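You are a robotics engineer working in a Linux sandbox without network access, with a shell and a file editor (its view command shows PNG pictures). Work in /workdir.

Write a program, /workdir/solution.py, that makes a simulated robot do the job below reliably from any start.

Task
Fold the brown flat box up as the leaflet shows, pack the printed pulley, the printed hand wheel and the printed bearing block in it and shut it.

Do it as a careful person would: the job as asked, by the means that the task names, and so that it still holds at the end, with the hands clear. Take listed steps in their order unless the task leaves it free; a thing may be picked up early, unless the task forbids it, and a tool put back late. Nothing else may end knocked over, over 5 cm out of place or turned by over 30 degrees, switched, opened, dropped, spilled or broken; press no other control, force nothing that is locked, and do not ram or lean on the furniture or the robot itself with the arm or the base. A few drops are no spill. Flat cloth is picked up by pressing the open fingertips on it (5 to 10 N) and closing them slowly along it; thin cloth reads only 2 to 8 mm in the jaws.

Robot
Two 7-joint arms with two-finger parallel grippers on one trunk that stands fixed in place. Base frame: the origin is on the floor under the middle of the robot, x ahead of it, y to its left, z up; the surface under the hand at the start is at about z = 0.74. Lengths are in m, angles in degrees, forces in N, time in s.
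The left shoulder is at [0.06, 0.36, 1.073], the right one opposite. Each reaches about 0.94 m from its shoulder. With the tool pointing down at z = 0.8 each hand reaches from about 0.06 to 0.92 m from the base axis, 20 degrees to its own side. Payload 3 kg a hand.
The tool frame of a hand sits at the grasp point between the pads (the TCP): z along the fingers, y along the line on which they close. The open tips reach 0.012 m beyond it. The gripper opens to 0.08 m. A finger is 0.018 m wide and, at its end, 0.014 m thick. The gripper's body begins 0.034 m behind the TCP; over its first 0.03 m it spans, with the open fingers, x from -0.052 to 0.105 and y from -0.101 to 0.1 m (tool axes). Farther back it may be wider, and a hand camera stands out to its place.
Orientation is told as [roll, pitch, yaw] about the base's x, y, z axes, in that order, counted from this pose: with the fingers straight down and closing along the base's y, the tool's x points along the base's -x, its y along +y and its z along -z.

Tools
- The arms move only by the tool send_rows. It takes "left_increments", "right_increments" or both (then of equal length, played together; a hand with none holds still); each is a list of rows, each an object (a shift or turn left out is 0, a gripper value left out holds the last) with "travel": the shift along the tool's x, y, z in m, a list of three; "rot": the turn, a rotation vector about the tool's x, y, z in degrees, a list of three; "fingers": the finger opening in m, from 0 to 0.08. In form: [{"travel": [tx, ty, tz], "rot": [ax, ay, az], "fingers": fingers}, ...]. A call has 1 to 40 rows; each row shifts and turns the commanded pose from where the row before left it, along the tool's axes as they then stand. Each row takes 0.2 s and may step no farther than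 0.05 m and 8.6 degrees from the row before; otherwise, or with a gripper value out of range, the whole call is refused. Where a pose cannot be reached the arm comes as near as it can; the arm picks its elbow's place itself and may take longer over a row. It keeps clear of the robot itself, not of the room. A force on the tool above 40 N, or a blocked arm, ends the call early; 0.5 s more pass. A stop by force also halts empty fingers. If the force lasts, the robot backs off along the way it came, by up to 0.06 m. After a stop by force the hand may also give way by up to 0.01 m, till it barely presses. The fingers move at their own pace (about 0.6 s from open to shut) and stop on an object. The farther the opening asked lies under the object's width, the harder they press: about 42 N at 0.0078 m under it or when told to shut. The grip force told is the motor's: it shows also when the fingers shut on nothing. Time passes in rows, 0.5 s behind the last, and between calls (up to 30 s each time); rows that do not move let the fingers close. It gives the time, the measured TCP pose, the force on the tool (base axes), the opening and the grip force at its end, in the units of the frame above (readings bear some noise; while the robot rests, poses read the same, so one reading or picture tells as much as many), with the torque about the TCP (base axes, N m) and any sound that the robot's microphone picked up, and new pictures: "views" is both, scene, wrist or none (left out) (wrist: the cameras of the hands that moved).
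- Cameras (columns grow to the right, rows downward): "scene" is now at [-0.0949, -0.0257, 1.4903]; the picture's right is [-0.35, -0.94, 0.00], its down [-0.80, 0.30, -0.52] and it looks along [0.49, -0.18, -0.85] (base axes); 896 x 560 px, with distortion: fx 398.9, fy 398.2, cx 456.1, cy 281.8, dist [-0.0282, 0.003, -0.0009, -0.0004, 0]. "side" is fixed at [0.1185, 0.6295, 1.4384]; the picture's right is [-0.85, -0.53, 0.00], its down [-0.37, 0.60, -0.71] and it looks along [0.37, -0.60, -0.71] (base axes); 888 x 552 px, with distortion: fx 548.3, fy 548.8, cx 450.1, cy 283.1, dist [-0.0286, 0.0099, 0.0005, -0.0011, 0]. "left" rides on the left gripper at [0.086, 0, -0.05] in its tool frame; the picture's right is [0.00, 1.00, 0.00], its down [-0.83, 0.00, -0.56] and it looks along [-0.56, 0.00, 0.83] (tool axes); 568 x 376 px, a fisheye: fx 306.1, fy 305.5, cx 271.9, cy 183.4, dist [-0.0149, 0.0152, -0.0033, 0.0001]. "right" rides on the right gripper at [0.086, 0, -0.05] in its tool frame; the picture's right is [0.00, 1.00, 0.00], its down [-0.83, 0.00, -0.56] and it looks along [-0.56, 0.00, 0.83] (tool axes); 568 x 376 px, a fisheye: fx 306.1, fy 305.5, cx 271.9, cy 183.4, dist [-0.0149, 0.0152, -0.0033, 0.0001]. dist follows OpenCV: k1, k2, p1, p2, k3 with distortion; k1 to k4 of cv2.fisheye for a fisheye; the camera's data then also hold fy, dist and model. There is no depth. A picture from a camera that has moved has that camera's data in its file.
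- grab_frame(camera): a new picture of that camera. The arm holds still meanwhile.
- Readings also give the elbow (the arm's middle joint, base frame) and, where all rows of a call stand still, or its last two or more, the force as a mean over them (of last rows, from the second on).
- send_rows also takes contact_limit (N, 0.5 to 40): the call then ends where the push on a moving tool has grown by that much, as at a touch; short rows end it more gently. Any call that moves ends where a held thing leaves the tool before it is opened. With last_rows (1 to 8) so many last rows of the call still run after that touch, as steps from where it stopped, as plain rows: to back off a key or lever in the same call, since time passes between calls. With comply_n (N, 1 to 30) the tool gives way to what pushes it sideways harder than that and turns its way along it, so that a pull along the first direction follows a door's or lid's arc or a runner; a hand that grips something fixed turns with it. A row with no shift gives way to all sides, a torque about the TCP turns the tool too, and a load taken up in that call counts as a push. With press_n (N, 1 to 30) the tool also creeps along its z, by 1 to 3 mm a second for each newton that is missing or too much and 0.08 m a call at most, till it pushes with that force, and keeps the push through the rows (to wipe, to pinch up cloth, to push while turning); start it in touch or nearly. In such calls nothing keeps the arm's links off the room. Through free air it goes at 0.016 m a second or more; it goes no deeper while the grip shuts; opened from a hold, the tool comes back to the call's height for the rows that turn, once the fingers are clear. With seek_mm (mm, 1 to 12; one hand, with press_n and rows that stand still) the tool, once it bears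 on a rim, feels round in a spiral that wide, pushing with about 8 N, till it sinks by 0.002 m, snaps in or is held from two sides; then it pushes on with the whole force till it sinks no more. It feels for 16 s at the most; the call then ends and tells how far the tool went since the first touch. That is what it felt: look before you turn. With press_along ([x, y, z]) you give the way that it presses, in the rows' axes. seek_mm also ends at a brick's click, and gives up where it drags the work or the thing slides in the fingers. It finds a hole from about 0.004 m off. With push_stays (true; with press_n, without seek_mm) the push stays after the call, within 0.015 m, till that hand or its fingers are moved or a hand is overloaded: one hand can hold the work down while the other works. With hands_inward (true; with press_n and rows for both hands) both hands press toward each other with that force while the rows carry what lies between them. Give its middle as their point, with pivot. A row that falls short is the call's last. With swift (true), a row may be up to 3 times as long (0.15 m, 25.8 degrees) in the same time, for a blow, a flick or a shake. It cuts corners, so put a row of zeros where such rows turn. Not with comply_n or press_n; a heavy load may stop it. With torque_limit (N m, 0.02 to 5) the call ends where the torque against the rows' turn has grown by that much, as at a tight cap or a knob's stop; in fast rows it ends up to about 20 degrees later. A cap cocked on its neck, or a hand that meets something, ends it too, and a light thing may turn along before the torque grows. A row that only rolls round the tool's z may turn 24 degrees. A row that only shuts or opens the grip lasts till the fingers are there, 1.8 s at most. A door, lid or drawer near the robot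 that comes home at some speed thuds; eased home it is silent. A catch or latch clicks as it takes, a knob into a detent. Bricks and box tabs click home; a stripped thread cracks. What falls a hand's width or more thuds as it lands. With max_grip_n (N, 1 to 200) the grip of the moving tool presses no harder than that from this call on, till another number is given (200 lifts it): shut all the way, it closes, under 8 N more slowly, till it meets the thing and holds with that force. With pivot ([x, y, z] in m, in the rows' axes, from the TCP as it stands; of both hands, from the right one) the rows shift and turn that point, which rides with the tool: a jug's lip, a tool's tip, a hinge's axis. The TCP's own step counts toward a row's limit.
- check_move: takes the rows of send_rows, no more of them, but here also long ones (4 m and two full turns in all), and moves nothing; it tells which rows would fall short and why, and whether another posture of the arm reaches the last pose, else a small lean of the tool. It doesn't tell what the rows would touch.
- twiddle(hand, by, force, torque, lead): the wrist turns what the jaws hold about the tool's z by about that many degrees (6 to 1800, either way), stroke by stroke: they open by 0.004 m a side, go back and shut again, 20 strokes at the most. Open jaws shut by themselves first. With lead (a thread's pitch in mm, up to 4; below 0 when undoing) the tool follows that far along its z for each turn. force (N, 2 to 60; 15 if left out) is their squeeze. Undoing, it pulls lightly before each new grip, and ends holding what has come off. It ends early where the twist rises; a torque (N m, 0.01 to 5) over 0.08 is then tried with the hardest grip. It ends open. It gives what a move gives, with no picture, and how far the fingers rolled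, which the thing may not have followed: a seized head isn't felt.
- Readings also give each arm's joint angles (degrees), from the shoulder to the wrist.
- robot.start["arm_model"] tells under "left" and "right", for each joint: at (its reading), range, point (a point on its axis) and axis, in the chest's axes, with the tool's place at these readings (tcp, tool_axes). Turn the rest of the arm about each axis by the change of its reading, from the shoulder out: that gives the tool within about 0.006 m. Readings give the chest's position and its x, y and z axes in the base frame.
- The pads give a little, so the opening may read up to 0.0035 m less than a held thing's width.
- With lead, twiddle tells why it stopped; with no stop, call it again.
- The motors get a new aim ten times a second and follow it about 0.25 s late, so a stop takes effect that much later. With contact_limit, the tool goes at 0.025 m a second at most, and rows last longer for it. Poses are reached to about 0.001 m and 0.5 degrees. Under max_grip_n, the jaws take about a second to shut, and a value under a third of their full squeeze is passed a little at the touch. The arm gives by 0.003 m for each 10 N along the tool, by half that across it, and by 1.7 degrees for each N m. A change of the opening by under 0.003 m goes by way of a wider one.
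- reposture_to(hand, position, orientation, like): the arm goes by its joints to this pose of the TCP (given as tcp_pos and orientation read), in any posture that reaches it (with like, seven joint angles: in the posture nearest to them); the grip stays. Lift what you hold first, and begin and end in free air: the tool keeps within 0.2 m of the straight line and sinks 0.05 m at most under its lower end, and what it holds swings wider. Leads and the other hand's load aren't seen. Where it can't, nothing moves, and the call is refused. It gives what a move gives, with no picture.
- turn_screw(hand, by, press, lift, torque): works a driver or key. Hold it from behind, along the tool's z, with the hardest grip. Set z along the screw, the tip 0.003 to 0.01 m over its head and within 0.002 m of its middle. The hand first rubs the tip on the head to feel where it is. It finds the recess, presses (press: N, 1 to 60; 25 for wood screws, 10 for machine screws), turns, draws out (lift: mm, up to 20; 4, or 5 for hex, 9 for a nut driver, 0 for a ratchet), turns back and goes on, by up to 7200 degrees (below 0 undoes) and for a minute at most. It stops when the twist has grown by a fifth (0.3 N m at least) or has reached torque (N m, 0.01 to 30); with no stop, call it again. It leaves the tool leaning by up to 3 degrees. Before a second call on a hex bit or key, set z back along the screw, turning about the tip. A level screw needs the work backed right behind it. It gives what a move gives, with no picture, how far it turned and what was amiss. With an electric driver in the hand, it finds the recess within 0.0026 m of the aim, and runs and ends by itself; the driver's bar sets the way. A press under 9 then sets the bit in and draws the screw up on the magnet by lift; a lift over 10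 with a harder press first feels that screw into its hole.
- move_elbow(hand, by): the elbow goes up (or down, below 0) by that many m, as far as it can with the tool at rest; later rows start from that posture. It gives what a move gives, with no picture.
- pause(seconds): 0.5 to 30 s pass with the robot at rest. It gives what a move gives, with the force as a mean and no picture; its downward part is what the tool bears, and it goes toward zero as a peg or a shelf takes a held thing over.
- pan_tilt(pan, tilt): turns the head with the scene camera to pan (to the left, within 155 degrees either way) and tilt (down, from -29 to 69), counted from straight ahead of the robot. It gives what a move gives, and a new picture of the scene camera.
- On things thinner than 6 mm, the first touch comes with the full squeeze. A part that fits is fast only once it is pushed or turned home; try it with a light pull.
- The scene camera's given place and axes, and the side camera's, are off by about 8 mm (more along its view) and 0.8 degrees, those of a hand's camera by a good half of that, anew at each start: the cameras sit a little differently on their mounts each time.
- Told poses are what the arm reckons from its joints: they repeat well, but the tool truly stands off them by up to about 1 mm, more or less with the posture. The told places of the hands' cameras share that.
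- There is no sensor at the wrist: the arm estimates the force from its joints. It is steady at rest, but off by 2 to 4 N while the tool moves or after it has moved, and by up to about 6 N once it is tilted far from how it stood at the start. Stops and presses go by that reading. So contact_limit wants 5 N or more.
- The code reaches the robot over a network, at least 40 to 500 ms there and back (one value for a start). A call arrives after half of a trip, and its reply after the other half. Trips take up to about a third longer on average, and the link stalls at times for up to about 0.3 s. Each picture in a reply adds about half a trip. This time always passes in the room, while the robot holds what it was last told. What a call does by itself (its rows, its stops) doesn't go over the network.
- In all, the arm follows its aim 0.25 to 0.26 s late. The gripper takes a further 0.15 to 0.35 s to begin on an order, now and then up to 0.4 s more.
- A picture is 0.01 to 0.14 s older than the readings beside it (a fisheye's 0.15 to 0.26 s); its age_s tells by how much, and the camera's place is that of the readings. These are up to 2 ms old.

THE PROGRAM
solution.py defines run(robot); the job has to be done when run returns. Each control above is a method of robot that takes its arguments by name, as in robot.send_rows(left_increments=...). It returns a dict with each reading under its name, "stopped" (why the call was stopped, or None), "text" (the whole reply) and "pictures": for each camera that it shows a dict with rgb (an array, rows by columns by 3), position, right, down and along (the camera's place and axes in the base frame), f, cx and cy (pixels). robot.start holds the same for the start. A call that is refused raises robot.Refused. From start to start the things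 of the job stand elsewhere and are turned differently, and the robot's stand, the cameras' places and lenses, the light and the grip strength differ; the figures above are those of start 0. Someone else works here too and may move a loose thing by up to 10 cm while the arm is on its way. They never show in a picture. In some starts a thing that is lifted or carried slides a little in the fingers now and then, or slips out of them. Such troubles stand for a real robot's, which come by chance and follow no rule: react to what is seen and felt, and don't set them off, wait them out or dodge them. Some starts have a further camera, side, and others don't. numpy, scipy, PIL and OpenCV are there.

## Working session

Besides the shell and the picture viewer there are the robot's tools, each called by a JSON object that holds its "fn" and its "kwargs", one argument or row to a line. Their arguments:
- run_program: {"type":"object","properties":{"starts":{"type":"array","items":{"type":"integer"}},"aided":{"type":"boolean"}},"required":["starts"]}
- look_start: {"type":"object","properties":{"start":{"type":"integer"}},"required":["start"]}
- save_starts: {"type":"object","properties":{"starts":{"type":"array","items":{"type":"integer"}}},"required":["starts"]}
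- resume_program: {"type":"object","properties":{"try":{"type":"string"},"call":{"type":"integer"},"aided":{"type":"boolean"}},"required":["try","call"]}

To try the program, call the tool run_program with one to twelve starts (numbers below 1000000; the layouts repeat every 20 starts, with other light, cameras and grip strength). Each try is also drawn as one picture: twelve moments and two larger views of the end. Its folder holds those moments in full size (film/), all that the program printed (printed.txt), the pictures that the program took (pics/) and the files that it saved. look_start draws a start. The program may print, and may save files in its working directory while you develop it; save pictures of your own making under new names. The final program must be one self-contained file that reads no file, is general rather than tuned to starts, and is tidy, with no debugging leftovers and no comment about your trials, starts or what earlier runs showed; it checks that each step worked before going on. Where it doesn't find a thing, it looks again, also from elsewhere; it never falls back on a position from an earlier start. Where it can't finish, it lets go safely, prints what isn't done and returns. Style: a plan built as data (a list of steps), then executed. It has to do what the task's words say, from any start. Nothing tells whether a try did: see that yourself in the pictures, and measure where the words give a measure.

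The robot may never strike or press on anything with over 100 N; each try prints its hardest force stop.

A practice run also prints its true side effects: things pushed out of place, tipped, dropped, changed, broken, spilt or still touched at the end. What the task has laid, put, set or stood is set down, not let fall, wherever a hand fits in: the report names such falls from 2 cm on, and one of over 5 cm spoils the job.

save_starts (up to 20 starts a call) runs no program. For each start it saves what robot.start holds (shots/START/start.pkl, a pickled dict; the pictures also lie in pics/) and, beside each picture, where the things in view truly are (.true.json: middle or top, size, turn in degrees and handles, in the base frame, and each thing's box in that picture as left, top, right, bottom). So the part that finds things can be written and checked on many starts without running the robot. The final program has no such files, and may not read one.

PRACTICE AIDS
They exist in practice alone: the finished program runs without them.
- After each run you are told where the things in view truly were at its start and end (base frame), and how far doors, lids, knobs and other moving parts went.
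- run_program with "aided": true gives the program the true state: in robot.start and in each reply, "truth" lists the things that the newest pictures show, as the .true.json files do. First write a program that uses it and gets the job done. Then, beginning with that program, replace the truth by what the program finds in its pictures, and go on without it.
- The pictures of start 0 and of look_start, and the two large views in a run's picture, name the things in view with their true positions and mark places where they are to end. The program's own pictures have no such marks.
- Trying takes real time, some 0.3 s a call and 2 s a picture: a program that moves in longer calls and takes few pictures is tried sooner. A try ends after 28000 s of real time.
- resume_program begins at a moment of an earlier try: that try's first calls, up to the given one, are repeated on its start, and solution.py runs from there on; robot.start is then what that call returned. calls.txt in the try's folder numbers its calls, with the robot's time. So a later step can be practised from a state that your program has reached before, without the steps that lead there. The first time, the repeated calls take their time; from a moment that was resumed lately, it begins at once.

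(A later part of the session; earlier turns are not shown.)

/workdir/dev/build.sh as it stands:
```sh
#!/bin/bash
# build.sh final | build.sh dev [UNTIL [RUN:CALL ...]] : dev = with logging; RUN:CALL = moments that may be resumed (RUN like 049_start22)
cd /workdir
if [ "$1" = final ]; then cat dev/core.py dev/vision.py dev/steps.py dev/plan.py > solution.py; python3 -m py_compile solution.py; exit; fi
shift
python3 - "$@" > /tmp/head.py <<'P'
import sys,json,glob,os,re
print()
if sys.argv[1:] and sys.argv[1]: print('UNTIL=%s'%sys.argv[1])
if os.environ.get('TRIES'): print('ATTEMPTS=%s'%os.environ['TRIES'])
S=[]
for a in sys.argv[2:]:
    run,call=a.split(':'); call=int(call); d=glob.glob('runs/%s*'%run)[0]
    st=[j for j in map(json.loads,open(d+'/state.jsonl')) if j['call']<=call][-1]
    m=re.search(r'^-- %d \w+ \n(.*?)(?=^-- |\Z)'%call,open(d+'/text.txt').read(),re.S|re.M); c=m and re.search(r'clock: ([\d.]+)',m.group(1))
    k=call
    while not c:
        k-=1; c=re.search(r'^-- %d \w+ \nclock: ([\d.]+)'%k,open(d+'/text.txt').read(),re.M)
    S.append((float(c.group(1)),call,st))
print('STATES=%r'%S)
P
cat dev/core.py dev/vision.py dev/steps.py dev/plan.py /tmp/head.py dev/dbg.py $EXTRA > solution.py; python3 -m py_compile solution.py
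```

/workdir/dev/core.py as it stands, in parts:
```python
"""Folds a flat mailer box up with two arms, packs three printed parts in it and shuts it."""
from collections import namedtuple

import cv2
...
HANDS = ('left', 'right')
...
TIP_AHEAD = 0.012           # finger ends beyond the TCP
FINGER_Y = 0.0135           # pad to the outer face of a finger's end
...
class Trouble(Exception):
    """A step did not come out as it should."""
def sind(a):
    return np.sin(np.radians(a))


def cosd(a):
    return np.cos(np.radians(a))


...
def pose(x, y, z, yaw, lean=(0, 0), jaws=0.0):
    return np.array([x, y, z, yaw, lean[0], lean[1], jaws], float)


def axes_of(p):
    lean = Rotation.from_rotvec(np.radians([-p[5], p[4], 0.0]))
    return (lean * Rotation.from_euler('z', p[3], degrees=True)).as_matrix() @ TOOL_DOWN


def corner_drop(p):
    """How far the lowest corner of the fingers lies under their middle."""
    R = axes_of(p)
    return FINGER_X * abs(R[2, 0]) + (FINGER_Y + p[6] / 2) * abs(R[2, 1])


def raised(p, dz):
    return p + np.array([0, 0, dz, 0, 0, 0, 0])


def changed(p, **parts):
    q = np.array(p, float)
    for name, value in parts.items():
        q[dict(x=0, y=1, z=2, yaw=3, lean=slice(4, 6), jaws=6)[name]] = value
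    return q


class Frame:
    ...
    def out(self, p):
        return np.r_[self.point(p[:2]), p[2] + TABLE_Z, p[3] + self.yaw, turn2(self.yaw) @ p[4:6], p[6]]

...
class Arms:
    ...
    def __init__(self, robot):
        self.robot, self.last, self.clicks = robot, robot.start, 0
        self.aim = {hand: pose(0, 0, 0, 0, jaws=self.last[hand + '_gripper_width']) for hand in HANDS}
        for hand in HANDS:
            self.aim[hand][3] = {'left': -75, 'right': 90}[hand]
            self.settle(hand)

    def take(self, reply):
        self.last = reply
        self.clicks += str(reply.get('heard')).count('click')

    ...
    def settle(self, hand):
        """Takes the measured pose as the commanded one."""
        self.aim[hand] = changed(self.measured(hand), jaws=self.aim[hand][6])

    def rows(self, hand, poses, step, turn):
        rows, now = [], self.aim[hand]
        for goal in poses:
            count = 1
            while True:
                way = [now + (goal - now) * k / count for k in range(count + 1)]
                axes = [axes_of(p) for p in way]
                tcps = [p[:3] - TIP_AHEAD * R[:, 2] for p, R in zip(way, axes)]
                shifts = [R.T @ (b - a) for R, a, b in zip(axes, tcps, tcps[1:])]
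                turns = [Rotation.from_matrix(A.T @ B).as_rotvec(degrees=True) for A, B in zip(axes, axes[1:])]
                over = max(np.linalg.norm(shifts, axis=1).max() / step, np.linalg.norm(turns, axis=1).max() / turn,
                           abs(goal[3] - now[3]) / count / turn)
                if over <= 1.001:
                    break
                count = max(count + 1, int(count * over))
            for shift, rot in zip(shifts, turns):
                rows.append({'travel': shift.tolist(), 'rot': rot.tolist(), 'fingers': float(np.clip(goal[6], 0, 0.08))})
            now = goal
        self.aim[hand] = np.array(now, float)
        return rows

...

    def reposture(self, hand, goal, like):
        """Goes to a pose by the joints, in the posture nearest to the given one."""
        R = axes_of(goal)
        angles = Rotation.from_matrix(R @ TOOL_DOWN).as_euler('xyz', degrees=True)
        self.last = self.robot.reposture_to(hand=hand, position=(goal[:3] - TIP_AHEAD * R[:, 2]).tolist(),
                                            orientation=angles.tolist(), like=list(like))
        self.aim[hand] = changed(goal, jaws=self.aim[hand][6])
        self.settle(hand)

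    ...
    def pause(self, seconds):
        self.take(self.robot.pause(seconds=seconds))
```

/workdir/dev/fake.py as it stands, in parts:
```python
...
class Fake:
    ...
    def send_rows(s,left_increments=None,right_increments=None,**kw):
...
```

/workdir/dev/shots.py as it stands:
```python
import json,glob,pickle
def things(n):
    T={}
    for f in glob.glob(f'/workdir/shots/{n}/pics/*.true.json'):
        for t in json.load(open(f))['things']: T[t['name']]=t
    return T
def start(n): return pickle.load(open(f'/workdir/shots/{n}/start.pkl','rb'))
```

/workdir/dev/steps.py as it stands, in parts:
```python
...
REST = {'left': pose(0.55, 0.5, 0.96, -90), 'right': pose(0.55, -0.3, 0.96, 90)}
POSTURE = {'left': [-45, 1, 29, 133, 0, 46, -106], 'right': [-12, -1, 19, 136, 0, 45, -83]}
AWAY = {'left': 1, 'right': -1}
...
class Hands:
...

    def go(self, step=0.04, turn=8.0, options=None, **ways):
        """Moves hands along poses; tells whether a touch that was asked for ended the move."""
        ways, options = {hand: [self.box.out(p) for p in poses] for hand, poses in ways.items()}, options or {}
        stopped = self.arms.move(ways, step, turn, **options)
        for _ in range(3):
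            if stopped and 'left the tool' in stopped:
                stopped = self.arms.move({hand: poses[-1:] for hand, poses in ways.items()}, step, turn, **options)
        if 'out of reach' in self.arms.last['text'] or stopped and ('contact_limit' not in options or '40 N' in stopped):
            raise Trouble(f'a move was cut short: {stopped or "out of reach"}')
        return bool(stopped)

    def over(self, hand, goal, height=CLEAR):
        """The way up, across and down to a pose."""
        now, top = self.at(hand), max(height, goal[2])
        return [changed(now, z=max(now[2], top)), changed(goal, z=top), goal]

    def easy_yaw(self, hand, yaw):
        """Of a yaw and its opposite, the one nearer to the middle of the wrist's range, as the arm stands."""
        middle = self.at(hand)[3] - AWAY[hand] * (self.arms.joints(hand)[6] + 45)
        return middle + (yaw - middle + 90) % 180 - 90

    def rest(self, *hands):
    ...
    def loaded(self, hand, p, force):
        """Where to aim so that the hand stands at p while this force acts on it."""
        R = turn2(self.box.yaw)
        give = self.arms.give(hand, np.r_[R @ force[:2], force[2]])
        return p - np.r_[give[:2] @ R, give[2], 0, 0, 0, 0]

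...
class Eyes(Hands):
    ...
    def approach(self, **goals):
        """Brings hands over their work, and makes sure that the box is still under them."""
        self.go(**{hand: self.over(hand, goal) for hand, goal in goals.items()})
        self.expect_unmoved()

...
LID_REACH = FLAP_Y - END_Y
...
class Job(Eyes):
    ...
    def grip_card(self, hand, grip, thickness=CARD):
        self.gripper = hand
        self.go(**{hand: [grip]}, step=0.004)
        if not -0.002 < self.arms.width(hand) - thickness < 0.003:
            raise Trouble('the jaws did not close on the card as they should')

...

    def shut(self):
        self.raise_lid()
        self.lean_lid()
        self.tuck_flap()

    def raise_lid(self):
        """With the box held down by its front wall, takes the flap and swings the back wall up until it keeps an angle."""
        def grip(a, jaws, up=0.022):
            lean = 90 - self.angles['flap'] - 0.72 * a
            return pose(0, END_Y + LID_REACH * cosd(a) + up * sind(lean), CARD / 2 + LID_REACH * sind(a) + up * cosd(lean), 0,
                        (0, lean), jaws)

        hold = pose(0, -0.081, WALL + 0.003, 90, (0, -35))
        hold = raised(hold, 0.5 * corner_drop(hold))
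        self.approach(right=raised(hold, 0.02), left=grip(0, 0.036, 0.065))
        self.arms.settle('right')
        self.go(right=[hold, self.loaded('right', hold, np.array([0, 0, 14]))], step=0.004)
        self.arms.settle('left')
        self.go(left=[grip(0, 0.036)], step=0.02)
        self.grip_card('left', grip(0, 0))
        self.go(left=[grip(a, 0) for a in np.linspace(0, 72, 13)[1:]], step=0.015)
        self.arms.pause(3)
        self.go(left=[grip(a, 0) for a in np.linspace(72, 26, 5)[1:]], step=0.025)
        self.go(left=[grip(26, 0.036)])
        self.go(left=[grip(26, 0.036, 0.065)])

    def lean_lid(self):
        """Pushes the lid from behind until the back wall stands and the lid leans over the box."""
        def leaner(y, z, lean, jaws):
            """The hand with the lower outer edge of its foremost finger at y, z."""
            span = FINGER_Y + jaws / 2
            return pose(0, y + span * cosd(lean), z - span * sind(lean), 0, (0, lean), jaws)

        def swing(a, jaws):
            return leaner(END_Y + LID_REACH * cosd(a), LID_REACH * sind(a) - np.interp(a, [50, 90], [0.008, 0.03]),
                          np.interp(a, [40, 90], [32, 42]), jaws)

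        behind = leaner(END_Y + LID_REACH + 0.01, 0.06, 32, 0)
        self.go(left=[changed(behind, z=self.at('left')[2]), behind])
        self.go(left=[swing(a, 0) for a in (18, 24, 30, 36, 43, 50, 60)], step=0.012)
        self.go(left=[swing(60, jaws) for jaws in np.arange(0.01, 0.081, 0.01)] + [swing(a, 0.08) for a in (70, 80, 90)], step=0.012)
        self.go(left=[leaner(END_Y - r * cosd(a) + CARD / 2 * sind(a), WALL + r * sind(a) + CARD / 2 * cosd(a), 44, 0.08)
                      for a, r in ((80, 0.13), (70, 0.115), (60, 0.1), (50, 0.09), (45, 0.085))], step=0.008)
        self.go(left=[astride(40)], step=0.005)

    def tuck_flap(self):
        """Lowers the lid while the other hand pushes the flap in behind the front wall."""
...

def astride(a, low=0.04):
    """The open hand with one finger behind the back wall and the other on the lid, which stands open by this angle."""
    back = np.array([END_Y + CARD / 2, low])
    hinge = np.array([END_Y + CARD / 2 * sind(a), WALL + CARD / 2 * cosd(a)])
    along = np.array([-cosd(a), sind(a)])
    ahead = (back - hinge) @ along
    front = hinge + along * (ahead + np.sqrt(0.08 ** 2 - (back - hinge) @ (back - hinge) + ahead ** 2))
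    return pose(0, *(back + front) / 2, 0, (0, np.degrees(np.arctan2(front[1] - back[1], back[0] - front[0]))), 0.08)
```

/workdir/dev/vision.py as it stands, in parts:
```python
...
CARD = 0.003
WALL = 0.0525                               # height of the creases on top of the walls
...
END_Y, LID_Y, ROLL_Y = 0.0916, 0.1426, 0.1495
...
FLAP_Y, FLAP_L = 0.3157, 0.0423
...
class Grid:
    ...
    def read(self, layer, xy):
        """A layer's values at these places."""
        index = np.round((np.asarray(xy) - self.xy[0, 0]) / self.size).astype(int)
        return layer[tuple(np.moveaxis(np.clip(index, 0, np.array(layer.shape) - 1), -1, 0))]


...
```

```bash
cd /workdir; cp dev/core.py dev/core_v4.py; cp dev/steps.py dev/steps_v4.py; python3 - <<'P'
import re
s=open('dev/core.py').read()
s=s.replace('from collections import namedtuple\n','import re\nfrom collections import namedtuple\n')
s=s.replace("self.robot, self.last, self.clicks = robot, robot.start, 0","self.robot, self.last, self.clicks, self.undone = robot, robot.start, 0, {}")
a=s.index("    def rows(self, hand, poses"); b=s.index("    def reposture(")
s=s[:a]+'''    def rows(self, hand, goal, step, turn):
        """The rows that take a hand's aim to a pose."""
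        now, count = self.aim[hand], 1
        while True:
            way = np.linspace(now, goal, count + 1)
            axes = [axes_of(p) for p in way]
            tcps = [p[:3] - TIP_AHEAD * R[:, 2] for p, R in zip(way, axes)]
            shifts = [R.T @ (b - a) for R, a, b in zip(axes, tcps, tcps[1:])]
            turns = [Rotation.from_matrix(A.T @ B).as_rotvec(degrees=True) for A, B in zip(axes, axes[1:])]
            over = max(np.linalg.norm(shifts, axis=1).max() / step, np.linalg.norm(turns, axis=1).max() / turn,
                       abs(goal[3] - now[3]) / count / turn)
            if over <= 1.001:
                break
            count = max(count + 1, int(count * over))
        self.aim[hand] = np.array(goal, float)
        return [{'travel': shift.tolist(), 'rot': rot.tolist(), 'fingers': float(np.clip(goal[6], 0, 0.08))}
                for shift, rot in zip(shifts, turns)]

    def move(self, ways, step=0.04, turn=8.0, **options):
        """Plays {hand: [poses]}; tells why it stopped, or None. After a stop, `undone` holds what each hand had before it."""
        legs = {hand: [self.rows(hand, goal, step, turn) for goal in poses] for hand, poses in ways.items()}
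        rows = {hand: sum(leg, []) for hand, leg in legs.items()}
        count = max(map(len, rows.values()))
        for first in range(0, count, 40):
            part = {hand + '_increments': (r + [{}] * (count - len(r)))[first:first + 40] for hand, r in rows.items()}
            self.take(self.robot.send_rows(**part, **options))
            stopped = self.last['stopped']
            if stopped:
                played = first + int((re.findall(r'row (\\d+)', stopped) + [40])[0]) - 1
                self.undone = {hand: [self.aim[hand]] for hand in HANDS}
                for hand, leg in legs.items():
                    done = np.searchsorted(np.cumsum([len(r) for r in leg[:-1]]), played)
                    self.undone[hand] = list(ways[hand][done:])
                for hand in ways if self.touched() else HANDS:
                    self.settle(hand)
                return stopped

    def touched(self):
        """Whether the last move ended at a touch that was asked for."""
        return 'as was asked' in (self.last['stopped'] or '')

'''+s[b:]
open('dev/core.py','w').write(s)

s=open('dev/steps.py').read()
a=s.index("    def go(self, step"); b=s.index("    def over(self")
s=s[:a]+'''    def go(self, step=0.04, turn=8.0, options=None, **ways):
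        """Moves hands along poses; tells whether a touch that was asked for ended the move.

        A jolt, or a thing that leaves the jaws, stops both hands; they take up their work again slowly, after a jolt only once."""
        ways, options, jolts = {hand: [self.box.out(p) for p in poses] for hand, poses in ways.items()}, options or {}, 0
        for _ in range(4):
            stopped = self.arms.move(ways, step, turn, **options)
            if 'out of reach' in self.arms.last['text']:
                raise Trouble('a pose is out of reach')
            if not stopped or self.arms.touched():
                return bool(stopped)
            jolts += 'left the tool' not in stopped
            if jolts > 1:
                break
            undone, step = self.arms.undone, min(step, 0.008)
            for hand in set(HANDS) - set(ways):
                self.arms.move({hand: undone[hand]}, 0.004)
            ways = {hand: undone[hand] for hand in ways}
        raise Trouble(f'a move was cut short: {stopped}')

'''+s[b:]
s=s.replace("'left': [-45, 1, 29, 133, 0, 46, -106]","'left': [-55, 1, 39, 133, 0, 46, -106]")
a=s.index("    def shut(self):"); b=s.index("    def lean_lid(self)")
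s=s[:a]+'''    def shut(self):
        """Shuts the lid from as far open as it stands, with the box held down by its front wall."""
        opening = 180 - self.angles.get('back', 0) - self.angles.get('lid', 0)
        hold = pose(0, -0.081, WALL + 0.003, 90, (0, -35))
        hold = raised(hold, 0.5 * corner_drop(hold))
        self.approach(right=raised(hold, 0.02) if opening > 40 else changed(hold, y=-0.15),
                      left=self.flap_grip(0, 0.036, 0.065) if opening > 168 else raised(leaner(FLAP_Y + 0.01, 0.06, 32), 0.07))
        if opening > 40:
            self.arms.settle('right')
            self.go(right=[hold, self.loaded('right', hold, np.array([0, 0, 14]))], step=0.004)
        if opening > 168:
            self.raise_lid()
        self.lean_lid()
        self.tuck_flap()

    def flap_grip(self, a, jaws, up=0.022):
        """The hand on the flap, so far from its crease, while the lid is raised by this angle."""
        lean = 90 - self.angles['flap'] - 0.72 * a
        return pose(0, END_Y + LID_REACH * cosd(a) + up * sind(lean), CARD / 2 + LID_REACH * sind(a) + up * cosd(lean), 0, (0, lean), jaws)

    def raise_lid(self):
        """Takes the flap and swings the back wall up until it keeps an angle."""
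        grip = self.flap_grip
        self.arms.settle('left')
        self.go(left=[grip(0, 0.036)], step=0.02)
        self.grip_card('left', grip(0, 0))
        self.go(left=[grip(a, 0) for a in np.linspace(0, 72, 13)[1:]], step=0.015)
        self.arms.pause(3)
        self.go(left=[grip(a, 0) for a in np.linspace(72, 26, 5)[1:]], step=0.025)
        self.go(left=[grip(26, 0.036)])
        self.go(left=[grip(26, 0.036, 0.065)])

'''+s[b:]
s=s.replace('''        def leaner(y, z, lean, jaws):
            """The hand with the lower outer edge of its foremost finger at y, z."""
            span = FINGER_Y + jaws / 2
            return pose(0, y + span * cosd(lean), z - span * sind(lean), 0, (0, lean), jaws)

''','')
s=s.replace("behind = leaner(END_Y + LID_REACH + 0.01, 0.06, 32, 0)","behind = leaner(FLAP_Y + 0.01, 0.06, 32)")
s=s.replace('''def astride(a, low''','''def leaner(y, z, lean, jaws=0.0):
    """The hand behind the lid, with the lower outer edge of its foremost finger at y, z."""
    span = FINGER_Y + jaws / 2
    return pose(0, y + span * cosd(lean), z - span * sind(lean), 0, (0, lean), jaws)


def astride(a, low''')
open('dev/steps.py','w').write(s)
P
cat dev/dry.py; cat dev/t_all.py; grep -h "heard\|sound" runs/053*/text.txt | sort | uniq -c | head
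```

```text
"""dry-run helpers: exec this file. job(x,y,yaw,start) -> (fake, job) with touch and vision stubbed"""
import sys,os; sys.path.insert(0,'/workdir/dev'); os.chdir('/tmp')
from fake import Fake
exec(''.join(open('/workdir/dev/'+f).read() for f in('core.py','vision.py','steps.py','plan.py')))
class DryJob(Job):
    def pin(s,hand,spot,drag=(0,0),newtons=26,level=CARD,hover=0): s.go(**{hand:[changed(spot,z=level+.5*corner_drop(spot))]})
    def feel_floor(s,hand,panel): s.go(**{hand:[panel.finger(panel.length-.012,.003)]}); return .0005
    def feel_rim(s,hand,panel,floor): s.go(**{hand:[panel.finger(panel.length+.005,.01),panel.finger(panel.length,floor)]}); return panel.length
    def bears(s,*a): return True
    def picture(s,camera): return None
    def expect_unmoved(s): pass
    def grip_card(s,hand,grip,t=0): s.go(**{hand:[grip]})
    def go(s,step=.04,turn=8.,options=None,**w):
        r=Job.go(s,max(step,.015),max(turn,5),options,**w)
        if TRACE: f=s.robot; mc=f.minc; print('%-16s'%(sys._getframe(1).f_code.co_name+':%d'%sys._getframe(1).f_lineno),f.summary(),mc[1:3],*[h[0]+str(s.arms.joints(h).round().astype(int)) for h in w])
        return r
TRACE=False
def job(x,y,yaw=0,n=2,leaflet=False):
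    f=Fake(n)
    if not leaflet: f.things.pop('box leaflet',None)
    j=DryJob(f); j.box=Frame(x,y,yaw); j.angles={'flap':64,'top':0}
    for h in HANDS: j.arms.reposture(h,REST[h],POSTURE[h]); j.arms.aim[h]=REST[h].copy(); f.f[h]=0
    f.reset(); return f,j
def test(x,y,cmds,yaw=0,n=2,leaflet=False):
    o=[]
    for c in cmds:
        f,j=job(x,y,yaw,n,leaflet); j.angles={'near side':81,'far side':81}
        if 'shut' in c: j.angles['flap']=64
        if 'side' in c: j.angles={}
        if 'front()' in c: w=j.arms.width; j.arms.width=lambda h:.009 if abs(j.at(h)[2]-.012)<1e-4 else w(h)
        exec(c,globals(),{'j':j}); j.rest(*HANDS); o.append(f.summary())
    return '|'.join(o)
exec(open('/workdir/dev/dry.py').read())
from shots import *
if len(sys.argv)>2:
    from fake import nominal,ARM
    for h,sw in zip(HANDS,eval(sys.argv[2])):
        if isinstance(sw,tuple): k=POSTURE[h][0]+POSTURE[h][2]; POSTURE[h][0]=sw[0]; POSTURE[h][2]=k-sw[0]
        else:
            q=np.array(POSTURE[h],float)
            if sw: q[0]-=AWAY[h]*80*np.sign(sw); q[2]+=AWAY[h]*80*np.sign(sw); q[1]=abs(sw)
            R=axes_of(REST[h]); POSTURE[h]=ARM[h].ik(q,REST[h][:3]-.012*R[:,2],R,200)[0].round().tolist()
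        print(h,POSTURE[h],ARM[h].fk(POSTURE[h])[2][3].round(3))
def short(f):
    o=''
    if f.minc[0]<.012: o+=' c%.0f'%(f.minc[0]*1000)
    if f.minf<.02: o+=' f%.0f'%(f.minf*1000)
    if f.short>.0015: o+=' s%.0f'%(f.short*1000)
    if f.lim<3: o+=' j%.0f'%f.lim
    if f.leaf<.015: o+=' L%.0f'%(f.leaf*1000)
    f.reset(); return o
for n in eval(sys.argv[1]):
    T=things(n); s=start(n); b=T['brown flat box']; f=Fake(n); j=DryJob(f); M={'scene':np.zeros(6)}
    p=Picture('scene',s['pictures']['scene'],M,(.5,.1))
    bx=fit_box([p],search_box(p,{}),{}, {},True,(.03,.02,.012,.006,.003))[0]
    j.table=Table(p,bx,{}); j.box=Frame(*b['centre'][:2],b['yaw']); out=[]
    if 'box leaflet' not in T: pass
    def do(name,fn,at=None):
        for h in HANDS: j.arms.reposture(h,REST[h],POSTURE[h]); j.arms.aim[h]=REST[h].copy()
        fn(); j.rest(*HANDS); o=short(f)
        if at is not None: j.view(j.box.point((0,at))); j.rest('right'); v=short(f); o+=(' view:'+v if v else '')
        if o: out.append(name+':'+o)
    for h in HANDS: j.arms.reposture(h,REST[h],POSTURE[h]); j.arms.aim[h]=REST[h].copy()
    f.reset()
    def survey():
        j.rest(*HANDS); [j.view(j.box.point((0,.04)),y) for y in (180,90,0)]
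    do('survey',survey); do('near',lambda:j.fold_side('near'),0); j.angles['near side']=81
    do('slide',lambda:j.slide('walls'),0); P=[j.box.xy.round(2)]
    do('far',lambda:j.fold_side('far')); j.angles['far side']=81
    for e in ALONG:
        for w in ACROSS: do(w+e,lambda:j.fold_ear(w,e),.12*ALONG[e])
    W=j.arms.width; j.arms.width=lambda h:.009
    do('raise',j.raise_front,-.12); j.angles.update(front=42,top=0); do('roll',j.roll_front); j.angles['near side']=89
    for k,part in PARTS.items():
        j.arms.width=lambda h:part.width; pl=j.table.parts[k]; find_part_=find_part; find_part=lambda *a:pl
        do(k,lambda:j.pack(k)); find_part=find_part_; j.table.parts[k]=Frame(*j.box.point(part.place),0)
    j.arms.width=W
    do('slide2',lambda:j.slide('wings')); P.append(j.box.xy.round(2)); j.table.parts={}
    do('fwing',j.fold_far_wing,.22); do('nwing',j.fold_near_wing,.22)
    do('slide3',lambda:j.slide('lid')); P.append(j.box.xy.round(2))
    do('flap',j.fold_flap,.34); j.angles['flap']=64; do('shut',j.shut)
    print(n,*P,' | '.join(out),flush=True)
```

```bash
cd /workdir; nproc; (timeout 500 python3 dev/t_all.py "range(10)" > /tmp/a.txt 2>&1 &) ; timeout 500 python3 dev/t_all.py "range(10,20)" > /tmp/b.txt 2>&1; sleep 15; cat /tmp/a.txt /tmp/b.txt; dev/build.sh dev && echo built
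```

```text
2
0 [0.4  0.15] [ 0.42 -0.07] [ 0.47 -0.07] nwing: f14
1 [0.46 0.12] [ 0.47 -0.07] [ 0.47 -0.07] nwing: f14
2 [0.46 0.12] [ 0.47 -0.07] [ 0.47 -0.01] nwing: f14
3 [0.41 0.19] [ 0.43 -0.06] [ 0.42 -0.  ] near: f17 | nwing: f13 | flap: f18
4 [0.46 0.12] [ 0.47 -0.07] [ 0.47 -0.07] near: f17 | nwing: f14
5 [0.46 0.16] [ 0.47 -0.07] [ 0.47 -0.07] near: f20 | nwing: f14
6 [0.4  0.14] [ 0.42 -0.07] [ 0.47 -0.07] nwing: f14
7 [0.37 0.19] [ 0.39 -0.07] [ 0.47 -0.03] near: f18 | nwing: f13
8 [0.42 0.23] [ 0.43 -0.07] [ 0.47 -0.01] near: f16 | far: L12 | fwing: L14 | nwing: f14
9 [0.39 0.12] [ 0.4  -0.07] [ 0.47 -0.03] near: f19 | far: L15 | nwing: f13
10 [0.44 0.19] [ 0.47 -0.07] [ 0.47 -0.02] near: f19 | nwing: f14
11 [0.46 0.12] [ 0.47 -0.07] [ 0.47 -0.07] nwing: f14
12 [0.45 0.15] [ 0.47 -0.07] [ 0.47 -0.07] near: f16 | nwing: f14
13 [0.46 0.12] [ 0.47 -0.07] [ 0.47 -0.07] near: f19 | nwing: f14
14 [0.46 0.13] [ 0.47 -0.07] [ 0.47 -0.07] nwing: f14
15 [0.5  0.21] [ 0.47 -0.07] [ 0.47 -0.01] near: f19 | nwing: f14
16 [0.46 0.12] [ 0.47 -0.07] [ 0.47 -0.07] near: f19 | nwing: f14
17 [0.47 0.15] [ 0.47 -0.07] [ 0.47 -0.07] nwing: f14
18 [0.46 0.17] [ 0.47 -0.06] [ 0.42 -0.  ] near: f18 | nwing: f14 | flap: f18
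19 [0.47 0.15] [ 0.47 -0.07] [ 0.47 -0.01] near: f17 | nwing: f14
built
```

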